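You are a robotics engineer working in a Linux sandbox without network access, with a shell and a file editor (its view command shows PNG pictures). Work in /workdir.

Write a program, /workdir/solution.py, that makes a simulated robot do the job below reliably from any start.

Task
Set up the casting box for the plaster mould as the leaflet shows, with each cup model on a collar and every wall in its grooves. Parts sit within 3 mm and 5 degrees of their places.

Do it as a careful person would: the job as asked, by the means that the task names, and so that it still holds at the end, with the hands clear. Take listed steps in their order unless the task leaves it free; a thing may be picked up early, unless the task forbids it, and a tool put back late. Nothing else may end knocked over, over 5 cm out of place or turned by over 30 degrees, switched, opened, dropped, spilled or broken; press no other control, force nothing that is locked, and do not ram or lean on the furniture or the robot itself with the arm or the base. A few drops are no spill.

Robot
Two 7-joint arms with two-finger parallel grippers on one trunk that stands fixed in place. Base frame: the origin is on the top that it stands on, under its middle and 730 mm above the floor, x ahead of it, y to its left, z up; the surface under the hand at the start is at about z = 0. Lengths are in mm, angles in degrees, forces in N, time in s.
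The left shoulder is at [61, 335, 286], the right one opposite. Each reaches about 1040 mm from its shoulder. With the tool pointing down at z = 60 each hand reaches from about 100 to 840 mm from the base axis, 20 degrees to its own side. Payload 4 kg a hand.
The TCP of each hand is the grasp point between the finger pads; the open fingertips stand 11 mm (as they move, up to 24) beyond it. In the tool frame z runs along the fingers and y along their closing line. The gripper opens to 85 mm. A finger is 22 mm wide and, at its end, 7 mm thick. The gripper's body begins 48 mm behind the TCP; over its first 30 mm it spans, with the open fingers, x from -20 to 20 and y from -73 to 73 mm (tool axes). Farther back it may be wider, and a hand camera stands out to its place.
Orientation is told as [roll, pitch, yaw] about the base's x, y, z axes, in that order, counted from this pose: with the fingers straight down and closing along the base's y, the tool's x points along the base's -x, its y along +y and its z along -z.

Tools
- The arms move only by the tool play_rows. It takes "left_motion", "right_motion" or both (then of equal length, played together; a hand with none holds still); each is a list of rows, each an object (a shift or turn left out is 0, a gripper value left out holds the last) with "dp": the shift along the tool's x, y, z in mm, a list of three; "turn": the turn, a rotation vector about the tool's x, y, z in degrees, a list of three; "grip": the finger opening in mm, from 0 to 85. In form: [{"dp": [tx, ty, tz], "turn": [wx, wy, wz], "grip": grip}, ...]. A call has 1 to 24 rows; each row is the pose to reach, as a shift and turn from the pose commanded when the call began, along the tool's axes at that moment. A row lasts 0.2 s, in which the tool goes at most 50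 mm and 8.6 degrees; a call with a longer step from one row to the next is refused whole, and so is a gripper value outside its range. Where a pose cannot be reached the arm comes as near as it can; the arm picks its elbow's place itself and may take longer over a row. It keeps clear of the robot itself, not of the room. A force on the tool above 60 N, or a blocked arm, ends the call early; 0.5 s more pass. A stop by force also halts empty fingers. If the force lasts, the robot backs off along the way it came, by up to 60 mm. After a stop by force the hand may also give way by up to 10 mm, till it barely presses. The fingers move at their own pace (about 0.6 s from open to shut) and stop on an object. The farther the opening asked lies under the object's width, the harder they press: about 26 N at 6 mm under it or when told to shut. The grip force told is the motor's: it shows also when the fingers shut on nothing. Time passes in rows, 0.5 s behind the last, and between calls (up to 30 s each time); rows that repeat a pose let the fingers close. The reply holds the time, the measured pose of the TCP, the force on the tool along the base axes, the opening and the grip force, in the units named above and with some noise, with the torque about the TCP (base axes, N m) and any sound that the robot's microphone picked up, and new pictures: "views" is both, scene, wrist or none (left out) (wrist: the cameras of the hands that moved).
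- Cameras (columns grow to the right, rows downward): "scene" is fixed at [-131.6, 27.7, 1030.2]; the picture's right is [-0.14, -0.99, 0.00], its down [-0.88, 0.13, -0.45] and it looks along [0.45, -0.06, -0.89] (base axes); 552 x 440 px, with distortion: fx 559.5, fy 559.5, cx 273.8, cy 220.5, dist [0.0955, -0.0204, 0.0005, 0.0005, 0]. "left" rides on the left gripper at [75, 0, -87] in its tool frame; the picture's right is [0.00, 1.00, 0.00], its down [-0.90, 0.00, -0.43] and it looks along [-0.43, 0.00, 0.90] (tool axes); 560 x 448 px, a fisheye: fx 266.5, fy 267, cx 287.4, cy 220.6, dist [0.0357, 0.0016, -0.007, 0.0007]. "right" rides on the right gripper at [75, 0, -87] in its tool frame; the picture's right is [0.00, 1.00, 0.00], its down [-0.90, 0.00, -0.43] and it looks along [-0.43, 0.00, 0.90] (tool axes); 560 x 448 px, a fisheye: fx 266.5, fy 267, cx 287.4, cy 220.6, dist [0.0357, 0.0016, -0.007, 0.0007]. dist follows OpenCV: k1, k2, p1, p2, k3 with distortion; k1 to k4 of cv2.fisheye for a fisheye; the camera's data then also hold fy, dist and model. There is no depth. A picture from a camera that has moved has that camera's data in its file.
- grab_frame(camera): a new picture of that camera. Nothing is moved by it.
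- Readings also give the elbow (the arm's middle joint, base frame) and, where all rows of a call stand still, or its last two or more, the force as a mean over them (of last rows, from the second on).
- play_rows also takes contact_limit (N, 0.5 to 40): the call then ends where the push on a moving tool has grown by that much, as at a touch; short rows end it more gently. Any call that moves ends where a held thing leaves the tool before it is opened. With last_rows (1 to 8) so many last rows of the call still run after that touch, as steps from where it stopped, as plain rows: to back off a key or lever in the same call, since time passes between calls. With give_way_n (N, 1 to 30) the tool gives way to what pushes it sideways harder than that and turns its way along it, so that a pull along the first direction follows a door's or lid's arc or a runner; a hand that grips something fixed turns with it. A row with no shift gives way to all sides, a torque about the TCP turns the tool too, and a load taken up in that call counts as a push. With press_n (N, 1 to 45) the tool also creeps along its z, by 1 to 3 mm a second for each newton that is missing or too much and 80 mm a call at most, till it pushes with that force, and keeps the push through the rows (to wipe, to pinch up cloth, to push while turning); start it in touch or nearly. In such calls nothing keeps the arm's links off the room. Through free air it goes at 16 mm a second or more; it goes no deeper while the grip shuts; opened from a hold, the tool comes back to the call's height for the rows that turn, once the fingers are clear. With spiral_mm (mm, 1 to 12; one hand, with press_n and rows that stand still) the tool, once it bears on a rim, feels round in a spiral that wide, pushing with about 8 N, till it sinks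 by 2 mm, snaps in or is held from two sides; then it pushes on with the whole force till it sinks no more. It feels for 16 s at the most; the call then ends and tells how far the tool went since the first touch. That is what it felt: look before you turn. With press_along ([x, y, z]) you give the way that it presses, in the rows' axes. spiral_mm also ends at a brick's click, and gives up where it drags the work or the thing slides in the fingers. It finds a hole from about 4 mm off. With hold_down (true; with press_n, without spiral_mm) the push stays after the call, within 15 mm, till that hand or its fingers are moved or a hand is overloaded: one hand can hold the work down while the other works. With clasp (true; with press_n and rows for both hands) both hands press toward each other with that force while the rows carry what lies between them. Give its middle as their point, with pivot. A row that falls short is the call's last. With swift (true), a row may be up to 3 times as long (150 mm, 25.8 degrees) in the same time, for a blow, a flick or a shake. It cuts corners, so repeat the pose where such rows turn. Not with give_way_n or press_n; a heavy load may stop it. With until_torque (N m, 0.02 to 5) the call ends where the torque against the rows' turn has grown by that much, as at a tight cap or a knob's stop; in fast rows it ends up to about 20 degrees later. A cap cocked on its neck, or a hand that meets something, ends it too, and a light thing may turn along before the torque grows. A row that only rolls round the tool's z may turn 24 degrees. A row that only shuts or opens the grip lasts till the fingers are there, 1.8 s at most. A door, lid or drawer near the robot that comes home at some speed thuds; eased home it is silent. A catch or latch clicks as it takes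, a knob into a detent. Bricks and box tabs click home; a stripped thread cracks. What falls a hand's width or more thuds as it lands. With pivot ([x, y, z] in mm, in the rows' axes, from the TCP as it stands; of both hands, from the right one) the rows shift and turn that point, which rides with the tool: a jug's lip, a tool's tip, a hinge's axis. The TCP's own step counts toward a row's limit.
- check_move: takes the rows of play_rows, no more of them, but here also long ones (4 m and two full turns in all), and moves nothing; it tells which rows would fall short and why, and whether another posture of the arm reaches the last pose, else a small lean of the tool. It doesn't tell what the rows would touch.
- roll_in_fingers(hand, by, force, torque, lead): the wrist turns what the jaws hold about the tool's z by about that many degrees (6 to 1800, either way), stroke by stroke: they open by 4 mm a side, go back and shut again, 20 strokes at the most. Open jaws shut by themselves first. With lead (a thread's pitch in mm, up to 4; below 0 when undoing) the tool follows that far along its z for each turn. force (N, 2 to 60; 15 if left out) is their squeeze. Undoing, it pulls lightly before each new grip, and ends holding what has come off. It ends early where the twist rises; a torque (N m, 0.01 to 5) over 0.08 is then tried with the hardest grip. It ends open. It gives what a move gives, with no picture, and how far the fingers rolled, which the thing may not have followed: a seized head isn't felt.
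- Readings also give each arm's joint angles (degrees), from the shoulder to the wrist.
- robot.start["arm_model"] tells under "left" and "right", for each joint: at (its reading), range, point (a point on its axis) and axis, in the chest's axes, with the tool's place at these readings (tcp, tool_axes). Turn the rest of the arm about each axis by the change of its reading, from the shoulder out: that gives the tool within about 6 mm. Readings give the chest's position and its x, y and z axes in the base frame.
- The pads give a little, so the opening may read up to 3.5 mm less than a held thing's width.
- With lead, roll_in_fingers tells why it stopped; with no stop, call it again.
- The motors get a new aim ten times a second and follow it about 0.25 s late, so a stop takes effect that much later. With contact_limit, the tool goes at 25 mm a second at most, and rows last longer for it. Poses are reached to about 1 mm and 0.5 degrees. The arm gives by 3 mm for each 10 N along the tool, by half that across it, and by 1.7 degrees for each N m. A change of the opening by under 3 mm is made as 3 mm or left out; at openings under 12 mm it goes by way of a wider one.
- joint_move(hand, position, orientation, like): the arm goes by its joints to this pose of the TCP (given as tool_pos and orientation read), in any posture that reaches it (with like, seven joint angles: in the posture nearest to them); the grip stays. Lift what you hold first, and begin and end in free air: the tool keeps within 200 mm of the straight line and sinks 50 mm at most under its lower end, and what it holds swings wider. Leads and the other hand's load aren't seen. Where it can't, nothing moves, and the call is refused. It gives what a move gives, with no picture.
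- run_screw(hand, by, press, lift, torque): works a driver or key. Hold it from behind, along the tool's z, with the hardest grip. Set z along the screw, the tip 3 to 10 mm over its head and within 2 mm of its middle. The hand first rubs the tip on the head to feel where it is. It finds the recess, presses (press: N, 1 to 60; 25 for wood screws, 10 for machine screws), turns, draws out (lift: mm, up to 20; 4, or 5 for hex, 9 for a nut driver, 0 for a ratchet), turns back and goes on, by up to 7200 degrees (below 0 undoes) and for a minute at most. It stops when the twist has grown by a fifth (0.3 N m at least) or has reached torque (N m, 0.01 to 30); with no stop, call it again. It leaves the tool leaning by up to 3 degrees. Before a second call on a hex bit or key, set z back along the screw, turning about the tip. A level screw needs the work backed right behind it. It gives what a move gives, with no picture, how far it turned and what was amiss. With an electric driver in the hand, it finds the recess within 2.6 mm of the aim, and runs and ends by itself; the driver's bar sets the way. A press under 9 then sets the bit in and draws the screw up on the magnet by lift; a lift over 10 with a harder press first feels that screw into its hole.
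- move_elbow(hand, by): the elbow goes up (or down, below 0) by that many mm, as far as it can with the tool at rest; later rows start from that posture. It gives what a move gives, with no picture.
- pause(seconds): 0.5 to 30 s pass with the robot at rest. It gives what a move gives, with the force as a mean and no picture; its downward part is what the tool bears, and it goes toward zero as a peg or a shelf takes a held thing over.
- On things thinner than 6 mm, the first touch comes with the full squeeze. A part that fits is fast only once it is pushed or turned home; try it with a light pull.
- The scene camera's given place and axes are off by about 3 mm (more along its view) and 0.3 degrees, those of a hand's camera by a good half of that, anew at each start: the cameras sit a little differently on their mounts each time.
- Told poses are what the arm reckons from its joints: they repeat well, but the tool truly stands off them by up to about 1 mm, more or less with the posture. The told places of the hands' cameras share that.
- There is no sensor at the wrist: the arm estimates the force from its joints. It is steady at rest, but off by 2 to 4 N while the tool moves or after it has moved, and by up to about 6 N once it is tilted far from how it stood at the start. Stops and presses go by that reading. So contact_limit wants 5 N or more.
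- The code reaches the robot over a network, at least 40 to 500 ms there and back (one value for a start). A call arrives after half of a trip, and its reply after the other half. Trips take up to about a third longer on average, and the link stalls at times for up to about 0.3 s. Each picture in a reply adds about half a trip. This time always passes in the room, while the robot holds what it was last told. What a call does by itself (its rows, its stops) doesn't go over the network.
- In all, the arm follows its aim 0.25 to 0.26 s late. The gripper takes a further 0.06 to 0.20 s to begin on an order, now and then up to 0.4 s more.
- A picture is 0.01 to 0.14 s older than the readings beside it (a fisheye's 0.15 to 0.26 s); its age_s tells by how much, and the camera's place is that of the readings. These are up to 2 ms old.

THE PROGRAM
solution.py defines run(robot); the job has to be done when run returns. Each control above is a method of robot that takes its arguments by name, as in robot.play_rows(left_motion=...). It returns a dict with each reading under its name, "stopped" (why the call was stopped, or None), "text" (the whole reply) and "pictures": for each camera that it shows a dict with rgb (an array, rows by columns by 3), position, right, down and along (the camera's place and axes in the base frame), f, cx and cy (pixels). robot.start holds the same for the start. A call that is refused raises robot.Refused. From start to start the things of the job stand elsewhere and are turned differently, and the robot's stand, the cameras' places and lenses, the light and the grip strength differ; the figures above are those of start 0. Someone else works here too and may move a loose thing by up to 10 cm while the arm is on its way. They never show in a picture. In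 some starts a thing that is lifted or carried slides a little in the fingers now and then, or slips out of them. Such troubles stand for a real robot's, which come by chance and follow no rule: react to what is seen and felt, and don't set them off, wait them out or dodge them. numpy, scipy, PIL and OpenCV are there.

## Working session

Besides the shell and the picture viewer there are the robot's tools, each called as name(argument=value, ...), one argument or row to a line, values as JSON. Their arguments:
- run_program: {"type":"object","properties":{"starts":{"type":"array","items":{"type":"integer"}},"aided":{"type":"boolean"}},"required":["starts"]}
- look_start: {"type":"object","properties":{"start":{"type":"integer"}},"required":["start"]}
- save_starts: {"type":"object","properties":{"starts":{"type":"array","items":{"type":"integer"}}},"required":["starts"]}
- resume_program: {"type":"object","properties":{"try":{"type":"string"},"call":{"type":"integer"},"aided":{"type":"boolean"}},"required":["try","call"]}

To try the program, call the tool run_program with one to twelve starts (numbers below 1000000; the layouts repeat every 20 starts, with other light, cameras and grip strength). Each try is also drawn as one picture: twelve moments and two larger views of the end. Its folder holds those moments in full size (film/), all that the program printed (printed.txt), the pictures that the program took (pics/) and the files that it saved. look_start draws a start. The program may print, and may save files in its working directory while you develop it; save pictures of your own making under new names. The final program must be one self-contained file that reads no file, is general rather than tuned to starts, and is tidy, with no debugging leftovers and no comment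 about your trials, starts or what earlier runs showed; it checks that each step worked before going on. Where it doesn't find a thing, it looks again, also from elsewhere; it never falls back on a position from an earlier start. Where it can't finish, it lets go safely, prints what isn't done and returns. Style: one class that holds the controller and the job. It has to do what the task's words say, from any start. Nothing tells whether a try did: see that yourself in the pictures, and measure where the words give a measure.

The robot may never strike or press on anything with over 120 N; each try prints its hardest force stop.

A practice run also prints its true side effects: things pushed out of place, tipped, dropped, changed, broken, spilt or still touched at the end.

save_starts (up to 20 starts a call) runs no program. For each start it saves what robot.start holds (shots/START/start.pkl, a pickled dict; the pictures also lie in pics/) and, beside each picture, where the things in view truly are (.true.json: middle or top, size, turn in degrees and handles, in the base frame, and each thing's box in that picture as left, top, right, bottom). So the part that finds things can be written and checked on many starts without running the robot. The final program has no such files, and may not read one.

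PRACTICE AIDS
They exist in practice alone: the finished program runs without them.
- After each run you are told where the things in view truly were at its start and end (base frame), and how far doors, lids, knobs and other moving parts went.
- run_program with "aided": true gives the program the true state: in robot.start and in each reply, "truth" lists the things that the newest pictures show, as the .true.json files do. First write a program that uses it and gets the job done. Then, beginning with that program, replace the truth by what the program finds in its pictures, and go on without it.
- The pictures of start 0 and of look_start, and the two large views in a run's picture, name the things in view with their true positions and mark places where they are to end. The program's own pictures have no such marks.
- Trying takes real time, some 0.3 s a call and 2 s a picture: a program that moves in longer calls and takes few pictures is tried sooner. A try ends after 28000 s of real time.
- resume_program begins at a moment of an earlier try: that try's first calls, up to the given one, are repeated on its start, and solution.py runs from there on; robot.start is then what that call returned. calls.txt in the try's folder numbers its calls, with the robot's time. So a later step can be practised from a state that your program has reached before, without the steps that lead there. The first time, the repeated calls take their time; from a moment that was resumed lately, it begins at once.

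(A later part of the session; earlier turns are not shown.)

```bash
cd /workdir && cat src/c_vision.py src/d_search.py
```

```text
# ---------------------------------------------------------------- pictures

CHANNELS = np.array([[0.33, 0.34, 0.33], [1.0, -1.0, 0.0], [0.5, 0.5, -1.0]], np.float32)
FIELD = np.radians(59.0)


def told_camera(picture):
    pose = shift(*picture["position"])
    u, _, vt = np.linalg.svd(np.column_stack([picture["right"], picture["down"], picture["along"]]))
    pose[:3, :3] = u @ vt
    return pose


def make_view(picture, tool, opening, mount):
    """A hand camera's picture. The mount is the camera's pose in the tool frame, and is shared by its views.

    The gripper's body, at the bottom of the picture, serves as the grey that tints are counted from.
    """
    rgb = np.asarray(picture["rgb"], np.float32)
    tints = -np.diff(np.log(cv2.GaussianBlur(rgb, (0, 0), 1.0) + 6.0), axis=2)
    rows, columns = rgb.shape[:2]
    grey = np.median(tints[rows * 9 // 10:, columns * 2 // 5:columns * 3 // 5], axis=(0, 1))
    return Record(tool=tool, opening=opening, mount=mount, channels=rgb @ CHANNELS.T, tints=tints - grey,
                  size=np.array([columns, rows]), focal=np.array([picture["f"], picture["fy"]]),
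                  centre=np.array([picture["cx"], picture["cy"]]), lens=np.asarray(picture["dist"], float)[:4],
                  field=None, levels={})


def camera_of(view):
    return view.tool @ view.mount


def project(view, points):
    """The pixels of points in a fisheye picture, and which of them lie in its field."""
    local = carry(inverse(camera_of(view)), points)
    across = np.hypot(local[..., 0], local[..., 1]) + 1e-9
    angle = np.arctan2(across, local[..., 2])
    radius = angle * np.polyval([*view.lens[::-1], 1.0], angle ** 2)
    pixels = local[..., :2] * (radius / across)[..., None] * view.focal + view.centre
    return pixels, (angle < FIELD) & (pixels > 3).all(axis=-1) & (pixels < view.size - 4).all(axis=-1)


def sample(image, pixels):
    pixels = pixels.astype(np.float32)
    return cv2.remap(image, pixels[..., 0], pixels[..., 1], cv2.INTER_LINEAR, borderMode=cv2.BORDER_REPLICATE)


def unblocked(view, points, blockers, margin):
    """Which points are not hidden by the (pose, solid) blockers."""
    eye = camera_of(view)[:3, 3]
    free = np.ones(len(points), bool)
    rays = unit(points - eye)
    for pose, body in blockers:
        toward = carry(pose, body.middle) - eye
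        near = free & (np.linalg.norm(np.cross(rays, toward), axis=1) < body.radius + abs(margin))
        if near.any():
            back = inverse(pose)
            free[near] = ~crosses(body, carry(back, points[near]), carry(back, eye), margin)
    return free


def sight(view, blockers=(), frame=np.eye(4)):
    """A view, the frame that a part is fixed in while it is taken, and what may hide the part."""
    return view, frame, [(view.tool, body) for body in hand_shape(round(view.opening)).jaws] + list(blockers)


def outline(form, eye):
    """Points on a shape's edges and contours as seen from the eye, and their directions across them."""
    points = form.edges[:, :3]
    across = unit(np.cross(form.edges[:, 3:], points - eye))
    x, y, radius, z, outward, upward = form.flanks.T
    distance = np.hypot(eye[0] - x, eye[1] - y) + 1e-9
    cos = (outward * radius - upward * (eye[2] - z)) / (outward * distance + 1e-9)
    seen = np.abs(cos) < 0.98
    for side in (-1, 1):
        angle = np.arctan2(eye[1] - y, eye[0] - x) + side * np.arccos(np.clip(cos, -1, 1))
        c, s = np.cos(angle), np.sin(angle)
        points = np.vstack([points, np.column_stack([x + radius * c, y + radius * s, z])[seen]])
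        across = np.vstack([across, np.column_stack([outward * c, outward * s, upward])[seen]])
    return points, across


def find_edges(view, form, pose, blockers, reach):
    """Looks across each visible piece of a shape's outline, up to reach pixels, for steps of colour.

    Gives the outline's points, how their pixels move across the outline per mm, and the offsets and weights of the
    three best steps at each.
    """
    eye = camera_of(view)[:3, 3]
    points, across = outline(form, carry(inverse(pose), eye))
    points, across = carry(pose, points), across @ pose[:3, :3].T
    seen = project(view, points)[1]
    seen[seen] = unblocked(view, points[seen], [(pose, body) for body in form.solids], -0.35)
    seen[seen] = unblocked(view, points[seen], blockers, 1.5)
    points, across = points[seen], across[seen]
    if not len(points):
        return Record(points=points, slopes=points, offsets=points, weights=points)
    pixels = project(view, points)[0]
    along = unit(project(view, points + 0.1 * np.cross(across, unit(points - eye)))[0] - pixels)
    normal = np.column_stack([-along[:, 1], along[:, 0]])
    slopes = across * ((project(view, points + 0.1 * across)[0] - pixels) * normal).sum(axis=1)[:, None] / 0.1
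    steps = np.arange(-reach - 2, reach + 2.1, 0.5)
    track = pixels[:, None] + steps[None, :, None] * normal[:, None]
    colours = sum(sample(view.channels, track + side * along[:, None]) for side in (-1, 0, 1)) / 3
    change = np.linalg.norm(gaussian_filter1d(colours, 1.6, axis=1, order=1, mode="nearest"), axis=2) * 2
    before, here, after = change[:, :-2], change[:, 1:-1], change[:, 2:]
    peak = (here > before) & (here >= after) & (np.abs(steps[1:-1]) <= reach)
    offsets = steps[1:-1] + 0.25 * (before - after) / np.minimum(before - 2 * here + after, -1e-6)
    faint = 1.0 + 0.02 * colours[:, 1:-1, 0]
    weights = peak * here ** 2 / (here ** 2 + faint ** 2) * np.sqrt(here / (here.max(axis=1, keepdims=True) + 1e-6))
    best = np.argsort(-weights, axis=1)[:, :3]
    return Record(points=points, slopes=slopes, offsets=np.take_along_axis(offsets, best, 1),
                  weights=np.take_along_axis(weights, best, 1))


def steps_of(found):
    return np.vstack([edges.offsets for edges in found]), np.vstack([edges.weights for edges in found])


def jacobian(edges, frame):
    """How the edges move in the picture when their points are nudged along the axes of a frame."""
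    slopes = edges.slopes @ frame[:3, :3]
    return np.hstack([slopes, np.radians(np.cross(carry(inverse(frame), edges.points), slopes))])


def matches(offsets, weights, predicted, tolerance):
    """For each point the step that agrees best with its predicted offset, and how well it does."""
    agreement = weights * np.exp(-0.5 * ((offsets - predicted[..., None]) / tolerance) ** 2)
    best = agreement.argmax(axis=-1)[..., None]
    chosen = np.take_along_axis(np.broadcast_to(offsets, agreement.shape), best, -1)
    return chosen[..., 0], np.take_along_axis(agreement, best, -1)[..., 0]


def solve(rows, offsets, weights, step, prior, spread, tolerances):
    """Robust least squares for the step that takes the edges to the steps of colour, held by a prior."""
    stiffness = np.diag(1.0 / np.asarray(spread, float) ** 2)
    for tolerance in tolerances:
        for _ in range(3):
            chosen, trust = matches(offsets, weights, rows @ step, tolerance)
            weighted = rows.T * trust / max(1.0, tolerance ** 2)
            step = np.linalg.solve(weighted @ rows + stiffness, weighted @ chosen + stiffness @ prior)
    return step


def best_trial(rows, offsets, weights, search):
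    """Of a grid of steps, as wide as the search, the one that the most edges agree with."""
    some = slice(None, None, 1 + len(rows) // 300)
    counts = np.minimum(6, np.ceil(search * np.percentile(np.abs(rows), 90, axis=0) / 2.0)).astype(int)
    trials = np.array(list(product(*[np.arange(-n, n + 1) * wide / max(n, 1) for wide, n in zip(search, counts)])))
    return trials[matches(offsets[some], weights[some], trials @ rows[some].T, 1.8)[1].sum(axis=1).argmax()]


def descend(form, guess, sights, spread, search, pivot):
    """Takes a guess to the best of the trial steps, and from there to the nearest edges in the pictures."""
    pose, body = guess, form.solids[0]
    scale = max(view.focal[0] / np.linalg.norm(carry(frame @ guess, body.middle) - camera_of(view)[:3, 3])
                for view, frame, _ in sights)
    widest = 1.2 * scale * (search[:3].max() + np.radians(search[3:].max()) * body.radius)
    for stage, tolerances in enumerate(((2.5, 1.8, 1.2), (1.5, 1.0, 0.8), (0.8, 0.7))):
        reach = (4 + min(28, round(widest)), 4, 3)[stage]
        found = [find_edges(view, form, frame @ pose, blockers, reach) for view, frame, blockers in sights]
        rows = np.vstack([jacobian(edges, frame @ pose @ pivot) for edges, (_, frame, _) in zip(found, sights)])
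        offsets, weights = steps_of(found)
        if len(rows) < 12:
            return Record(pose=guess, support=0.0, count=len(rows))
        step = best_trial(rows, offsets, weights, search) if stage == 0 else np.zeros(6)
        step = solve(rows, offsets, weights, step, step_between(pose @ pivot, guess @ pivot), spread, tolerances)
        pose = nudged(pose @ pivot, step) @ inverse(pivot)
    return Record(pose=pose, support=matches(offsets, weights, rows @ step, 1.0)[1].mean(), count=len(rows))


def fit(form, guess, sights, spread, search, pivot=np.eye(4)):
    """Fits a shape to pictures, and tells how much of its visible outline the pictures bear out.

    Spread and search are shifts and turns along the axes of the pivot, a frame on the part: how far the guess may be
    off, and how far to try. A fit close to the guess wins unless a farther one is clearly better.
    """
    near, far = (descend(form, guess, sights, spread, wide * np.array(search, float), pivot) for wide in (0, 1))
    return far if far.support > near.support + 0.03 else near


def has_tint(kind, pose, sights):
    """Whether the pictures show a part's own tint in its middle, or nothing of that."""
    form, tints = SHAPES[kind], []
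    middle = form.solids[0].middle
    for view, frame, blockers in sights:
        points = carry(frame @ pose, middle + 0.65 * (form.skin[::1 + len(form.skin) // 150] - middle))
        pixels, seen = project(view, points)
        seen[seen] = unblocked(view, points[seen], blockers, 1.5)
        tints.append(sample(view.tints, pixels[None])[0, seen])
    tints = np.vstack(tints)
    return not len(tints) or np.linalg.norm(np.median(tints, axis=0) - form.tint) < 1.25 * form.leeway


def calibrate(views):
    """Corrects the views' shared mount by where they show the wide open finger pads."""
    mount, told = views[0].mount, views[0].mount.copy()
    for stage, tolerances in enumerate(((2, 1.5), (1.5, 1), (1, 0.8))):
        found = [find_edges(view, pads_shape(view.opening), view.tool, [], 4 if stage else 14) for view in views]
        rows = np.vstack([-jacobian(edges, camera_of(view)) for edges, view in zip(found, views)])
        offsets, weights = steps_of(found)
        step = np.zeros(6) if stage else best_trial(rows, offsets, weights, np.array([5, 5, 6, 0, 0, 0]))
        mount[:] = nudged(mount, solve(rows, offsets, weights, step, step_between(mount, told),
                                       (2, 2, 2, 0.03, 0.03, 0.08), tolerances))


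# ---------------------------------------------------------------- searching the table

CELL = 2.0
GRID = np.stack(np.meshgrid(np.arange(30, 600, CELL), np.arange(-640, 640, CELL), indexing="ij"), -1)
CONVINCING = 0.5
DOUBTFUL = 0.4


def open_field(view):
    """The part of a picture that the hand's own jaws leave free."""
    field = np.ones(view.size[::-1], np.float32)
    for body in hand_shape(round(view.opening)).jaws:
        pixels = project(view, carry(view.tool, skin(body, 10.0)))[0]
        cv2.fillConvexPoly(field, cv2.convexHull(pixels.round().astype(np.int32)), 0.0)
    return cv2.erode(field, np.ones((11, 11), np.uint8))


def level_map(view, z):
    """A picture laid flat on the level z: its edges as doubled angles, its tints, and how well it sees each cell."""
    if z not in view.levels:
        if view.field is None:
            view.field = open_field(view)
        points = np.dstack([GRID, np.full(GRID.shape[:2], z)]).astype(np.float32)
        pixels, seen = project(view, points)
        rays = camera_of(view)[:3, 3] - points
        sharpness = (rays[..., 2] / np.linalg.norm(rays, axis=2)) ** 4
        channels = cv2.GaussianBlur(sample(cv2.GaussianBlur(view.channels, (0, 0), 0.8), pixels), (0, 0), 0.6)
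        dx, dy = np.gradient(channels, axis=(0, 1))
        xx, xy, yy = (dx * dx).sum(axis=2), (dx * dy).sum(axis=2), (dy * dy).sum(axis=2)
        edges = np.dstack([xx - yy, 2 * xy]) / (xx + yy + (1.0 + 0.025 * channels[..., 0]) ** 2)[..., None]
        layers = np.dstack([edges, sample(view.tints, pixels), seen * sample(view.field, pixels) * sharpness])
        view.levels[z] = layers.astype(np.float16)
    return view.levels[z].astype(np.float32)


def edge_map(views, z, form):
    """The edges on the level z that border on a shape's tint, as the mean over the views."""
    total, weight = 0.0, 0.03
    for view in views:
        layers = level_map(view, z)
        likeness = np.exp(-((layers[..., 2:4] - form.tint) ** 2).sum(axis=2) / form.leeway ** 2).astype(np.float32)
        total = total + layers[..., :2] * (cv2.dilate(likeness, np.ones((5, 5), np.uint8)) * layers[..., 4])[..., None]
        weight = weight + layers[..., 4]
    return total / weight[..., None]


def stencil(samples, half):
    """Samples of level edges, drawn as the doubled angles of their normals."""
    layers = np.zeros((2 * half + 1, 2 * half + 1, 2), np.float32)
    doubled = -np.column_stack([samples[:, 3] ** 2 - samples[:, 4] ** 2, 2 * samples[:, 3] * samples[:, 4]])
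    cells = samples[:, :2] / CELL + half
    for corner in product((0, 1), repeat=2):
        index = np.floor(cells).astype(int) + corner
        np.add.at(layers, tuple(index.T), doubled * (1 - np.abs(cells - index)).prod(axis=1)[:, None])
    return layers


def proposals(kind, views, floor, allowed, count, headings=None):
    """The upright poses on a floor, in the allowed cells, at which the views best show a part's girth."""
    form = SHAPES[kind]
    half = int(np.linalg.norm(form.girth[:, :2], axis=1).max() / CELL) + 2
    maps = {z: edge_map(views, floor + z, form) for z in np.unique(form.girth[:, 2])}
    if headings is None:
        headings = np.arange(0, form.period or 1, np.degrees(1.8 / half))
    scores, yaws = np.zeros(GRID.shape[:2]), np.zeros(GRID.shape[:2])
    for heading in headings:
        samples = np.hstack([carry(turn(z=heading), form.girth[:, :3]), carry(turn(z=heading), form.girth[:, 3:])])
        stencils = {z: stencil(samples[form.girth[:, 2] == z], half) for z in maps}
        score = sum(cv2.filter2D(maps[z][..., k], -1, stencils[z][..., k], borderType=cv2.BORDER_CONSTANT)
                    for z in maps for k in (0, 1)) * allowed / len(samples)
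        yaws[score > scores] = heading
        scores = np.maximum(scores, score)
    poses = []
    while len(poses) < count and scores.max() > 0.08:
        cell = np.unravel_index(scores.argmax(), scores.shape)
        poses.append(shift(*GRID[cell], floor) @ turn(z=yaws[cell]))
        scores[np.linalg.norm(GRID - GRID[cell], axis=2) < 20] = 0
    return poses


def find_board(views):
    for pose in proposals("board", views, 0.0, True, 1, np.arange(81, 99.1, 0.75)):
        return pose
    raise RuntimeError("the board is not to be seen")


def board_edge(board, points):
    """How far points lie beyond the board's nearest edge, and the way out over that edge."""
    local = (points - board[:2, 3]) @ board[:2, :2]
    beyond = np.abs(local) - (BOARD.length / 2, BOARD.width / 2)
    nearest = beyond == beyond.max(axis=-1, keepdims=True)
    return beyond.max(axis=-1), unit(nearest * np.sign(local)) @ board[:2, :2].T


def stances(kind, pose, board):
    """The ways in which a part may stand about there, each with how loosely it is to be fitted."""
    level = (4, 4, 0.3, 0.1, 0.1, 3)
    if kind == "post":
        return [(pose @ turn(z=yaw), level) for yaw in (0, 90, 180, 270)]
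    if SHAPES[kind].period:
        return [(pose, {"base": (4, 4, 1, 1, 1, 3), "tie bar": level}.get(kind, (4, 4, 0.3, 1, 0.1, 3)))]
    if pose[2, 3] > BOARD.top + 10:
        return [(pose, (4, 4, 2, 2, 2, 1))]
    (x, y), radius = pose[:2, 3], np.abs(SHAPES[kind].girth[:, 0]).max()
    beyond, outward = board_edge(board, pose[:2, 3])
    found = [(shift(x, y, z), level) for z, borne in ((BOARD.top, beyond < 6), (0, beyond > radius - 8)) if borne]
    if -12 < beyond < radius + 6:
        slope = BOARD.top / (radius + np.clip(beyond, 2, radius))
        heading = turn(z=np.degrees(np.arctan2(outward[1], outward[0])))
        found.append((shift(x, y, radius * slope) @ heading @ turn(y=np.degrees(np.arcsin(slope))), (5, 5, 1, 2, 4, 1)))
    return found


def aligned(kind, pose, like):
    """The pose, for a round part turned about its axis to the heading of the other one."""
    return pose if SHAPES[kind].period else pose @ turn(z=yaw_of(inverse(pose) @ like))


def sights_of(kind, pose, views, blockers):
    """The sights of the views that have a part near their middle, the nearest first."""
    middle = carry(pose, SHAPES[kind].solids[0].middle)
    near = [view for view in views if project(view, middle)[1]]
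    near.sort(key=lambda view: np.linalg.norm(camera_of(view)[:3, 3] - middle))
    return [sight(view, blockers) for view in near[:4]]


def identify(kind, guesses, views, blockers, search):
    """The best fit from the (pose, spread) guesses; None where the views don't show that place."""
    sights = sights_of(kind, guesses[0][0], views, blockers)
    if not sights:
        return None
    search = (search, search, 0, 0, 0, 0)
    best = max((fit(SHAPES[kind], pose, sights, spread, search) for pose, spread in guesses), key=lambda found: found.support)
    if not has_tint(kind, best.pose, sights):
        best.support = 0.0
    return best if best.count >= 30 else None


def free_cells(blockers):
    """The cells that lie clear of the (pose, solid) blockers."""
    free = np.ones(GRID.shape[:2], np.uint8)
    for pose, body in blockers:
        cells = (carry(pose, body.corners)[:, :2] - GRID[0, 0]) / CELL
        cv2.fillConvexPoly(free, cv2.convexHull(cells[:, ::-1].round().astype(np.int32)), 0)
    return cv2.erode(free, np.ones((3, 3), np.uint8)) > 0


def discover(kind, count, views, board, blockers):
    """The poses of up to so many parts of a kind that the views show beside the blockers."""
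    beyond = board_edge(board, GRID)[0]
    allowed = free_cells(blockers) & (GRID[..., 0] < board[0, 3] + BOARD.width / 2)
    floors = [(BOARD.top + HOLDER.floor * ("wall" in kind), beyond < 15)]
    if kind != "base" and "wall" not in kind:
        floors.append((0.0, beyond >= 15))
    fits = [identify(kind, stances(kind, pose, board), views, blockers, 6)
            for floor, cells in floors for pose in proposals(kind, views, floor, allowed & cells, count + 2)]
    poses = []
    for found in sorted(filter(None, fits), key=lambda found: -found.support):
        apart = all(np.linalg.norm(found.pose[:2, 3] - pose[:2, 3]) > 24 for pose in poses)
        if found.support > CONVINCING and apart:
            poses.append(found.pose)
    return poses[:count]


def stained_end_first(base, views):
    """The base's ends differ by their plaster stains alone; its x is taken to point to the more stained pin."""
    rings = [np.vstack([circle(radius, BASE.top, 40, side * BASE.pin_x)[:, :3] for radius in (16, 22, 28)])
             for side in (-1, 1)]
    points = carry(base, np.vstack(rings))
    paleness = np.ones(len(points))
    for view, _, blockers in sights_of("base", base, views, []):
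        pixels, seen = project(view, points)
        seen &= unblocked(view, points, blockers, 2)
        paleness[seen] = np.minimum(paleness, sample(view.tints, pixels[None])[0, :, 0])[seen]
    rear, front = np.minimum(paleness, 0).reshape(2, -1).mean(axis=1)
    DEBUG("stains", rear, front)
    return base if front > rear else base @ turn(z=180)
```

```bash
cd /workdir && cat src/e_arm.py src/f_plan.py devtail.py dev.py show.py pic.py
```

```text
# ---------------------------------------------------------------- the arms and the room

WRIST = 310.0
TABLE = box((-200, 900), (-900, 900), (-30, 0))
MAST = [revolved(((53, 0), (53, 85))), box((-70, 84), (-28, 28), (78, 105)), revolved(((22, 100), (22, 1000)), 5)]
ARM_FOOT = [revolved(((61, 0), (61, 210))), revolved(((61, 200), (72, 240), (72, 340)))]
HOLDER_BAY = box(*HOLDER.bay)
BOARD_AND_MARGIN = box((-423, 423), (-153, 153), (-12, BOARD.top))
SHELF = box((55, 400), (-900, 900), (616, 1000), [(-1, 0, -0.4), (-1, 0, -1), (-0.4, 0, -1)])
BRACKETS = [box((55, 400), ys, (592, 1000), [(-1, 0, -1)]) for ys in ((-900, -420), (420, 900))]
LEAFLET = solid([(x, y, z) for x, z in ((160, 0), (310, 265), (400, 265), (400, 0)) for y in (-250, 250)])
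IDLE_HAND = box((-70, 105), (-85, 85), (-350, 25))


def make_arm(start, hand):
    model = start["arm_model"][hand]
    chest, tool = shift(*start["chest position"]), shift(*model["tcp"])
    chest[:3, :3], tool[:3, :3] = np.transpose(start["chest axes"]), np.transpose(model["tool_axes"])
    return Record(at=np.array(model["at"]), points=carry(chest, model["point"]), limits=np.array(model["range"]),
                  axes=unit(np.array(model["axis"]) @ chest[:3, :3].T), tool=chest @ tool)


def forward(arm, angles):
    """The tool's pose at these joint angles, and a point and the axis of each joint."""
    pose, points, axes = np.eye(4), [], []
    for point, axis, angle in zip(arm.points, arm.axes, angles - arm.at):
        points.append(carry(pose, point))
        axes.append(pose[:3, :3] @ axis)
        joint = turn(*(axis * angle))
        joint[:3, 3] = point - joint[:3, :3] @ point
        pose = pose @ joint
    return pose @ arm.tool, np.array(points), np.array(axes)


def reach(arm, goal, angles, free):
    """The joint angles near the given ones that take the tool to the goal by the free joints, or None."""
    angles = np.array(angles, float)
    for _ in range(20):
        tool, points, axes = forward(arm, angles)
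        error = np.r_[goal[:3, 3] - tool[:3, 3], WRIST * np.radians(rotation_of(goal @ inverse(tool)))]
        if np.linalg.norm(error) < 0.3:
            angles[6] = (angles[6] + 180) % 360 - 180
            return angles if ((angles > arm.limits[:, 0] + 3) & (angles < arm.limits[:, 1] - 3)).all() else None
        rates = np.hstack([np.cross(axes, tool[:3, 3] - points), WRIST * axes]).T[:, free]
        step = np.degrees(np.linalg.solve(rates.T @ rates + 25 * np.eye(len(free)), rates.T @ error))
        angles[free] += step * min(1.0, 25 / np.abs(step).max())
    return None


def elbow_up(arm, goal, swivel):
    """The joint angles that reach the goal with the elbow up and swivelled so far, or None."""
    toward = carry(goal, (0, 0, -WRIST)) - arm.points[1]
    angles = np.array([arm.axes[0, 2] * np.degrees(np.arctan2(toward[1], toward[0])), 20, swivel, 110, 0, 50, 0])
    tool, _, axes = forward(arm, angles)
    angles[6] = yaw_of(inverse(tool) @ goal) * np.sign(axes[6] @ tool[:3, 2])
    angles = reach(arm, goal, angles, [0, 1, 3, 4, 5, 6])
    return angles if angles is not None and angles[5] > 10 and abs(angles[4]) < 100 else None


def link_clearances(arm, angles, obstacles):
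    """How far the upper arm, the forearm and the wrist keep from each of the obstacles."""
    tool, points, _ = forward(arm, angles)
    links = ((np.linspace(points[2], points[3], 6), 57), (np.linspace(points[3], points[5], 14), 47),
             (np.linspace(points[5], carry(tool, (0, 0, -200)), 6), 49))
    return np.min([clearances(line, obstacles, radius + 30) - radius for line, radius in links], axis=0)


def follow(arm, angles, path, obstacles):
    """The joint angles while the tool slides along a path; None where a link would come close to an obstacle."""
    passed = [angles]
    for start, end in zip(path[:1] + path, path):
        for share in np.linspace(0, 1, int(np.linalg.norm((end - start)[:3, 3]) / 35) + 2)[1:]:
            passed.append(reach(arm, between(start, end, share), passed[-1], list(range(7))))
            if passed[-1] is None or link_clearances(arm, passed[-1], obstacles).min() < 8:
                return None
    return passed


def join(start, end, is_clear):
    """Grows a tree of clear legs from each end, and gives the joint angles along the first path that joins them."""
    def nearest(tree, angles):
        return min(tree, key=lambda path: np.linalg.norm(path[-1] - angles))

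    if is_clear(start, end):
        return [start, end]
    chance, trees = np.random.default_rng(0), ([[start]], [[end]])
    for attempt in range(1500):
        side = attempt % 2
        aim = start + chance.uniform(-0.1, 1.1) * (end - start) + chance.normal(0, 8 + attempt / 25, 7)
        path = nearest(trees[side], aim)
        step = path[-1] + (aim - path[-1]) * min(1.0, chance.uniform(8, 40) / np.abs(aim - path[-1]).max())
        if is_clear(path[-1], step):
            trees[side].append(path + [step])
            other = nearest(trees[1 - side], step)
            if is_clear(step, other[-1]):
                return (path + [step] + other[::-1])[::1 - 2 * side]
    return None


def route(start, end, margins):
    """The joint angles to pass through so that the margins, a function of them, hold up on the way; or None.

    A margin that is short at one of the ends has to grow with the distance from that end.
    """
    shortfalls = [margins(angles) - 2 for angles in (start, end)]

    def holds(angles):
        needed = [short + 1.5 * np.abs(angles - at)[:6].max() for short, at in zip(shortfalls, (start, end))]
        return (margins(angles) >= np.min(needed, axis=0, initial=0.0)).all()

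    def is_clear(here, there):
        passed = np.linspace(there, here, int(np.abs(there - here).max() / 5) + 2, endpoint=False)
        return all(map(holds, [*passed[::4], *np.delete(passed, np.s_[::4], axis=0)]))

    path, way = join(start, end, is_clear), []
    while path and len(path) > 1:
        skip = next((index for index in range(len(path) - 1, 1, -1) if is_clear(path[0], path[index])), 1)
        way += list(np.linspace(path[0], path[skip], int(np.abs(path[skip] - path[0])[:4].max() / 70) + 2)[1:])
        path = path[skip:]
    return way or None


def tool_pose(x, y, z, yaw=0.0, pitch=0.0):
    return shift(x, y, z) @ turn(z=yaw) @ turn(y=pitch) @ TOOL_DOWN


# ---------------------------------------------------------------- grips and places

def grasps(width, low, headings, leans, offsets=(0,), rolls=(0,)):
    """Ways to hold a part, the plainest first, with the fingertips so low on it.

    Each has the tool's pose in the part's frame and the part's grip in the tool's frame. The hand leans in the plane
    of its pads; where it also rolls across that plane, the shutting pads turn the part along.
    """
    found = []
    for lean, offset, heading, roll in product(leans, offsets, headings, rolls):
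        slant, lift = np.sin(np.radians(lean)), (width / 2 + 10) * abs(np.sin(np.radians(roll)))
        pads = turn(z=heading) @ shift(offset, 0, low + 8)
        tool = shift(-8 * slant, 0, 11 * abs(slant) - 8 + lift) @ turn(y=lean) @ TOOL_DOWN @ shift(z=-fingertip(width))
        found.append(Record(tool=pads @ shift(z=-4) @ turn(x=roll) @ shift(z=4) @ tool, grip=inverse(pads @ tool),
                            pads=pads, cost=0.7 * abs(lean) + 0.7 * abs(offset) + 3 * abs(roll),
                            style=(lean, offset, heading * (len(headings) <= 4))))
    return Record(width=width, ways=sorted(found, key=lambda way: way.cost))


ALL_ROUND = range(0, 360, 15)
LEANS = (0, 15, -15, 25, -25, 35, -35, 45)
STEEP_LEANS = LEANS + (-45, 55, -55, 65, -65, 72)
GRASPS = {"collar": grasps(56, 3, ALL_ROUND, STEEP_LEANS), "red cup": grasps(48, 5, ALL_ROUND, STEEP_LEANS),
          "grey cup": grasps(48, 5, ALL_ROUND, STEEP_LEANS), "post": grasps(26, 64, (0, 90, 180, 270), LEANS),
          "long wall": grasps(6, 54, (0, 180), LEANS), "short wall": grasps(6, 54, (0, 180), LEANS),
          "tie bar": grasps(16, 2.5, (0, 180), LEANS + (-45,), (0, 15, -15, 30, -30), (0, 6, -6, 12, -12))}


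def make_places():
    """The places on the base, step by step as the leaflet has them.

    Entry is the height above its seat at which a part first meets the box; posts are the corners that it spans.
    """
    def place(kind, seat, entry, headings, posts=()):
        return Record(kind=kind, seat=seat, entry=entry, headings=headings, posts=posts, part=None, seen=seat)

    x, y, collars, post_top = BASE.socket_x, BASE.socket_y, BASE.top + COLLAR.height, BASE.floor + POST.height
    corners = [place("post", shift(a * x, b * y, BASE.floor) @ turn(z=yaw), BASE.top - BASE.floor, (0,))
               for a, b, yaw in ((-1, -1, 0), (1, -1, 90), (1, 1, 180), (-1, 1, 270))]
    sides = [(shift(y=-y), corners[:2]), (shift(y=y), corners[2:])]
    ends = [(shift(x=x) @ turn(z=90), corners[1:3]), (shift(x=-x) @ turn(z=90), corners[::3])]
    return [[place("collar", shift(a * BASE.pin_x, 0, BASE.top), BASE.pin_top - BASE.top, ALL_ROUND) for a in (-1, 1)],
            [place(kind, shift(a * BASE.pin_x, 0, collars), BASE.pin_top - collars, ALL_ROUND)
             for kind, a in (("red cup", -1), ("grey cup", 1))],
            corners,
            *[[place(kind, seat @ shift(z=BASE.top), post_top - BASE.top, (0, 180), posts) for seat, posts in spans]
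              for kind, spans in (("long wall", sides), ("short wall", ends))],
            [place("tie bar", shift(x=np.sign(seat[0, 3]) * -POST.pin, z=post_top) @ seat, POST.pin_top - POST.height,
                   (0, 180), posts) for seat, posts in ends]]


def seat_of(place):
    """A place's seat on the base, moved along with the tops of its posts as they were last seen to stand."""
    if not place.posts:
        return place.seat
    top = (0, 0, POST.height)
    due, seen = (np.array([carry(inverse(place.seat) @ pose, top) for pose in poses]) for poses in
                 ([post.seat for post in place.posts], [post.seen for post in place.posts]))
    x, y, _ = (seen - due).mean(axis=0)
    return place.seat @ shift(x, y) @ turn(z=np.degrees(np.diff(seen[:, 1] - due[:, 1])[0] / np.diff(due[:, 0])[0]))


def misfit(place, seat):
    """By how many mm and degrees a part's seat on the base is off its place."""
    form, relative = SHAPES[place.kind], inverse(place.seat) @ seat
    angle = min(np.linalg.norm(rotation_of(relative @ turn(z=heading))) for heading in place.headings)
    middle = form.solids[0].middle
    return np.linalg.norm(carry(relative, middle) - middle), angle if form.period else tilt_of(relative)


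def squared(grip, planned):
    """A part's pose in the tool frame once the pads have shut on it: they centre it and turn it to their faces."""
    x, _, z, _, pitch, _ = step_between(np.eye(4), grip @ inverse(planned))
    return shift(x, 0, z) @ turn(y=pitch) @ planned


import pickle as _pickle, time as _time, traceback as _tb
_LOG=[]; _TAG=['']
def NOTE(tag): _TAG[0]=tag
def DEBUG(*a): print(*a)
class _Recorder:
    def __init__(s,robot):
        s._r=robot; s.start=robot.start; s.Refused=robot.Refused; _LOG.append(dict(robot.start,tag='start',call=('start',{})))
    def __getattr__(s,name):
        def call(**kw):
            try: r=getattr(s._r,name)(**kw)
            except s.Refused as e:
                _LOG.append(dict(pictures={},refused=str(e),tag=_TAG[0],call=(name,kw))); raise
            _LOG.append(dict(r,tag=_TAG[0],call=(name,kw))); return r
        return call
_run=run
def run(robot):
    np.set_printoptions(precision=2,suppress=True,linewidth=200)
    t,c=_time.time(),_time.process_time()
    global print
    out=open('log.txt','w'); import builtins; _print=builtins.print
    def print(*a):
        _print(f'[{len(_LOG)-1}]',*a,file=out,flush=True)
        if str(a[0]).startswith(('Setback','WRONG','Not','All')): _print(len(_LOG)-1,_TAG[0]+':',' '.join(map(str,a)).replace('Setback: ','')[:110])
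    try: _run(_Recorder(robot))
    except Exception as e: _tb.print_exc(file=out); _print('FAILED',len(_LOG)-1,_TAG[0],repr(e)[:200])
    finally:
        out.close(); _pickle.dump(_LOG,open('log.pkl','wb'))
        _print('real',round(_time.time()-t),'cpu',round(_time.process_time()-c),'calls',len(_LOG),'pics',sum(len(l.get('pictures',{})) for l in _LOG))
import sys,pickle,glob,importlib.util,numpy as np,cv2
from cam import sheet,save,truth
np.set_printoptions(precision=2,suppress=True,linewidth=160)
def build(parts='abcdefgh'):
    src=''.join(open(f).read() for f in sorted(glob.glob('/workdir/src/*.py')) if f.split('/')[-1][0] in parts)
    import types; m=types.ModuleType('sol'); exec(compile(src,'sol','exec'),m.__dict__); return m
S=build(); S.NOTE=lambda t:None; S.DEBUG=lambda *a:None
def toolpose(l,h):
    T=np.eye(4); T[:3,:3]=S.Rotation.from_euler('xyz',l[h+'_orientation'],degrees=True).as_matrix(); T=T@S.TOOL_DOWN; T[:3,3]=l[h+'_tool_pos']; return T
def views(d,mounts=None):
    L=pickle.load(open(d+'/log.pkl','rb')); mounts={} if mounts is None else mounts; out=[]
    for h in S.HANDS: mounts[h]=S.inverse(toolpose(L[0],h))@S.told_camera(L[0]['pictures'][h])
    for n,l in enumerate(L):
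        for h,p in l.get('pictures',{}).items():
            if h=='scene': continue
            v=S.make_view(p,toolpose(l,h),l[h+'_grip_width'],mounts[h]); v.hand=h; v.rgb=p['rgb']; v.tag=l.get('tag',''); v.l=l; v.n=n; out.append(v)
    return out
def overlay(v,items,z=3,pad=20,jaws=False,crop=True,gain=1):
    im=cv2.resize(np.clip(v.rgb*gain,0,255).astype(np.uint8),None,fx=z,fy=z,interpolation=cv2.INTER_CUBIC); allp=[]
    for kind,pose,bl in items:
        e=S.find_edges(v,S.SHAPES[kind],pose,S.sight(v,bl)[2],3)
        if not len(e.points): continue
        px=S.project(v,e.points)[0]; ag=S.matches(e.offsets,e.weights,np.zeros(len(px)),1.0)[1]; allp.append(px)
        for p,a in zip(px,ag): cv2.circle(im,tuple(np.round(((p+.5)*z-.5)*8).astype(int)),8,(0,255,0) if a>0.4 else (255,0,255),-1,cv2.LINE_AA,3)
    if jaws:
        uv=np.stack(np.meshgrid(np.arange(0,560,1.),np.arange(0,448,1.)),-1).reshape(-1,2)
        a=(uv-v.centre)/v.focal; td=np.linalg.norm(a,axis=1)+1e-9; t=td.copy()
        for _ in range(9): t=td/np.polyval([*v.lens[::-1],1.0],t*t)
        P=S.carry(S.camera_of(v),300*np.column_stack([a/td[:,None]*np.sin(t)[:,None],np.cos(t)]))
        m=(~S.unblocked(v,P,S.sight(v)[2],0)).reshape(448,560).astype(np.uint8)
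        cs,_=cv2.findContours(m,cv2.RETR_LIST,cv2.CHAIN_APPROX_NONE); cv2.drawContours(im,[c*z+z//2 for c in cs],-1,(0,255,255),1)
    if crop and allp:
        p=np.vstack(allp); lo=np.maximum(p.min(0)-pad,0).astype(int)*z; hi=(p.max(0)+pad).astype(int)*z; im=im[lo[1]:hi[1],lo[0]:hi[0]]
    return im
def at(x,y,z,yaw=0): return S.shift(x,y,z)@S.turn(z=yaw)
def desc(T): return f'{T[:3,3]} yaw {S.yaw_of(T):.2f} tilt {S.tilt_of(T):.2f}'

def startviews(i):
    s=pickle.load(open(f'/workdir/shots/{i}/start.pkl','rb')); out=[]
    for h in S.HANDS:
        v=S.make_view(s['pictures'][h],toolpose(s,h),85,S.inverse(toolpose(s,h))@S.told_camera(s['pictures'][h])); v.rgb=s['pictures'][h]['rgb']; out.append(v)
    return out

NAME={'base':'casting base','collar':'model collar','red cup':'cup model','grey cup':'cup model','post':'corner post','long wall':'long wall','short wall':'short wall','tie bar':'tie bar'}
def truths(i,kind): return [t for t in truth(i%20) if t['name']==NAME[kind] and (kind[-3:]!='cup' or (t['size'][2]>45)==(kind=='red cup'))]
from dev import *
d=sys.argv[1]; L=pickle.load(open(glob.glob(f'runs/{d}')[0]+'/log.pkl','rb'))
a,b=(int(sys.argv[2]),int(sys.argv[3])) if len(sys.argv)>3 else (None,None)
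n=0
for i,l in enumerate(L):
    name,kw=l['call']; h=kw.get('hand') or ('left' if 'left_motion' in kw else 'right')
    extra=[x for x in l.get('text','').split('\n') if not x.startswith(("hardest","stops so","left_",'right_','chest','time','left j','right j'))]+([l['refused']] if 'refused' in l else [])
    if i and ((a is None and extra) or (a is not None and a<=i<=b)):
        n+=1
        if a is None and n>6: break
        print(i,l["tag"],name[:5],h[0],*([l['time'],l[h+'_tool_pos'],l[h+'_orientation'],'F',l[h+'_wrist_force'],'g',l[h+'_grip_width'],[int(x) for x in l[h+'_joint angles']]] if 'time' in l else []),'pic' if l.get('pictures') else '',' '.join(extra)[:260])
# python pic.py run call [call...]  -> sheet of the wrist pictures of these calls
from dev import *
L=pickle.load(open(glob.glob(f'runs/{sys.argv[1]}')[0]+'/log.pkl','rb')); ims=[]
for c in map(int,sys.argv[2:]):
    for h,p in L[c].get('pictures',{}).items():
        im=np.ascontiguousarray(p['rgb']).copy(); cv2.putText(im,f'{c} {L[c]["tag"]}',(90,20),0,0.6,(255,255,0),2); ims.append(im)
n=min(len(ims),3); ims+= [ims[0]*0]*(-len(ims)%n)
cv2.imwrite('view/a.png',np.vstack([np.hstack(ims[i:i+n]) for i in range(0,len(ims),n)])[...,::-1])
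```

run_program(
  starts=[35,31],
)

```text
start 35: the program ran to its end; ended at 847 s after 274 calls; force stops 0; side effects: pressed on ware rack with the arm or base; picture: runs/022_start35/film.png
truly, at the start (base frame, mm): casting base middle [220.0, 72.0, 36.0], turned -109.0 degrees; model collar middle [222.0, -122.0, 19.0], turned -5.0 degrees; cup model middle [144.0, -326.0, 33.0], turned -115.0 degrees; model collar middle [210.0, -220.0, 19.0], turned -90.0 degrees; cup model middle [393.0, -322.0, 32.0], turned -100.0 degrees; corner post middle [300.0, -130.0, 68.0], turned -98.0 degrees; corner post middle [300.0, -215.0, 68.0], turned -93.0 degrees; corner post middle [385.0, -130.0, 68.0], turned 2.0 degrees; corner post middle [385.0, -215.0, 68.0], turned 7.0 degrees; long wall middle [385.0, 355.0, 66.0], turned -90.0 degrees; long wall middle [325.0, 355.0, 66.0], turned -90.0 degrees; short wall middle [265.0, 355.0, 66.0], turned -90.0 degrees; short wall middle [205.0, 355.0, 66.0], turned -90.0 degrees; tie bar middle [415.0, 175.0, 19.0], turned -92.0 degrees; tie bar middle [415.0, -5.0, 19.0], turned -88.0 degrees; wall holder middle [295.0, 355.0, 28.0], turned -90.0 degrees
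truly, at the end (base frame, mm): casting base middle [220.0, 72.0, 36.0], turned -109.0 degrees; model collar middle [234.0, 111.0, 39.0], turned -54.0 degrees; cup model middle [177.0, -325.0, 38.0], turned -114.0 degrees; model collar middle [207.0, 34.0, 39.0], turned -139.0 degrees; cup model middle [207.0, 34.0, 66.0], turned -74.0 degrees; corner post middle [300.0, -130.0, 68.0], turned -98.0 degrees; corner post middle [300.0, -215.0, 68.0], turned -93.0 degrees; corner post middle [385.0, -130.0, 68.0], turned 2.0 degrees; corner post middle [385.0, -215.0, 68.0], turned 7.0 degrees; long wall middle [385.0, 355.0, 66.0], turned -90.0 degrees; long wall middle [325.0, 355.0, 66.0], turned -90.0 degrees; short wall middle [265.0, 355.0, 66.0], turned -90.0 degrees; short wall middle [205.0, 355.0, 66.0], turned -90.0 degrees; tie bar middle [415.0, 175.0, 19.0], turned -92.0 degrees; tie bar middle [415.0, -5.0, 19.0], turned -88.0 degrees; blue t-shirt middle [278.0, -526.0, 32.0], its own corners (two of the hem, then the upper outer ends) [[199.0, -530.0, 1.0], [271.0, -522.0, 1.0], [327.0, -624.0, 1.0], [223.0, -449.0, 1.0]], the middle of its top edge [362.0, -548.0, 5.0], 20% lying open
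52 approach collar: the collar is not where it was.
108 approach red cup: the right hand fell short: stopped in row 5 (right hand): the arm was blocked (upper arm on something outside)
131 carry red cup: it found no way there; nothing moved.
153 approach red cup: the right hand fell short: stopped in row 5 (right hand): the arm was blocked (upper arm on something outside)
175 carry red cup: it found no way there; nothing moved.
195 approach red cup: the right hand fell short: stopped in row 5 (right hand): the arm was blocked (upper arm on something outside)
213 carry red cup: the right hand finds no clear way.
232 approach red cup: the right hand fell short: stopped in row 5 (right hand): the arm was blocked (upper arm on something outside)
245 approach red cup: the right hand fell short: stopped in row 5 (right hand): the arm was blocked (upper arm on something outside)
264 carry red cup: the right hand finds no clear way.
266 put back: it found no way there; nothing moved.
274 put back: Not done: red cup, post, post, post, post, long wall, long wall, short wall, short wall, tie bar, tie bar.
real 513 cpu 131 calls 275 pics 74

start 31: the program ran to its end; ended at 969 s after 361 calls; force stops 0; side effects: none; picture: runs/022_start31/film.png
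truly, at the start (base frame, mm): casting base middle [341.0, 12.0, 36.0], turned -90.0 degrees; model collar middle [245.0, -178.0, 19.0], turned 149.0 degrees; cup model middle [281.0, -294.0, 38.0], turned -164.0 degrees; model collar middle [183.0, -277.0, 13.0], turned 120.0 degrees; cup model middle [376.0, -356.0, 32.0], turned -19.0 degrees; corner post middle [350.0, -180.0, 68.0], turned -98.0 degrees; corner post middle [350.0, -265.0, 68.0], turned -93.0 degrees; corner post middle [435.0, -180.0, 68.0], turned 2.0 degrees; corner post middle [435.0, -265.0, 68.0], turned 7.0 degrees; long wall middle [435.0, 305.0, 66.0], turned -90.0 degrees; long wall middle [375.0, 305.0, 66.0], turned -90.0 degrees; short wall middle [315.0, 305.0, 66.0], turned -90.0 degrees; short wall middle [255.0, 305.0, 66.0], turned -90.0 degrees; tie bar middle [465.0, 125.0, 19.0], turned -92.0 degrees; tie bar middle [465.0, -55.0, 19.0], turned -88.0 degrees; wall holder middle [345.0, 305.0, 28.0], turned -90.0 degrees
truly, at the end (base frame, mm): casting base middle [341.0, 12.0, 36.0], turned -90.0 degrees; model collar middle [342.0, -29.0, 39.0], turned 161.0 degrees; cup model middle [341.0, 53.0, 72.0], turned 0.0 degrees; model collar middle [341.0, 54.0, 39.0], turned -150.0 degrees; cup model middle [341.0, -29.0, 66.0], turned 145.0 degrees; corner post middle [281.0, 110.0, 77.0], turned -90.0 degrees; corner post middle [401.0, 110.0, 77.0], turned -180.0 degrees; corner post middle [401.0, -85.0, 77.0], turned 90.0 degrees; corner post middle [281.0, -86.0, 77.0], turned 0.0 degrees; long wall middle [400.0, 13.0, 74.0], turned 90.0 degrees; long wall middle [282.0, 12.0, 74.0], turned -90.0 degrees; short wall middle [341.0, -85.0, 74.0], turned -180.0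 degrees; short wall middle [341.0, 110.0, 74.0], turned 0.0 degrees; tie bar middle [341.0, -88.0, 124.0], turned 180.0 degrees; tie bar middle [341.0, 112.0, 124.0], turned 0.0 degrees; blue t-shirt middle [328.0, -576.0, 32.0], its own corners (two of the hem, then the upper outer ends) [[249.0, -580.0, 1.0], [321.0, -572.0, 1.0], [378.0, -674.0, 1.0], [274.0, -499.0, 1.0]], the middle of its top edge [412.0, -598.0, 5.0], 20% lying open
171 release post: no post is to be had.
187 hover post: the right hand fell short: its way is barred.
188 put back: the right hand fell short: its way is barred.
202 approach post: a post is not where it was.
361 check: All parts are in their places.
real 598 cpu 100 calls 362 pics 108
```

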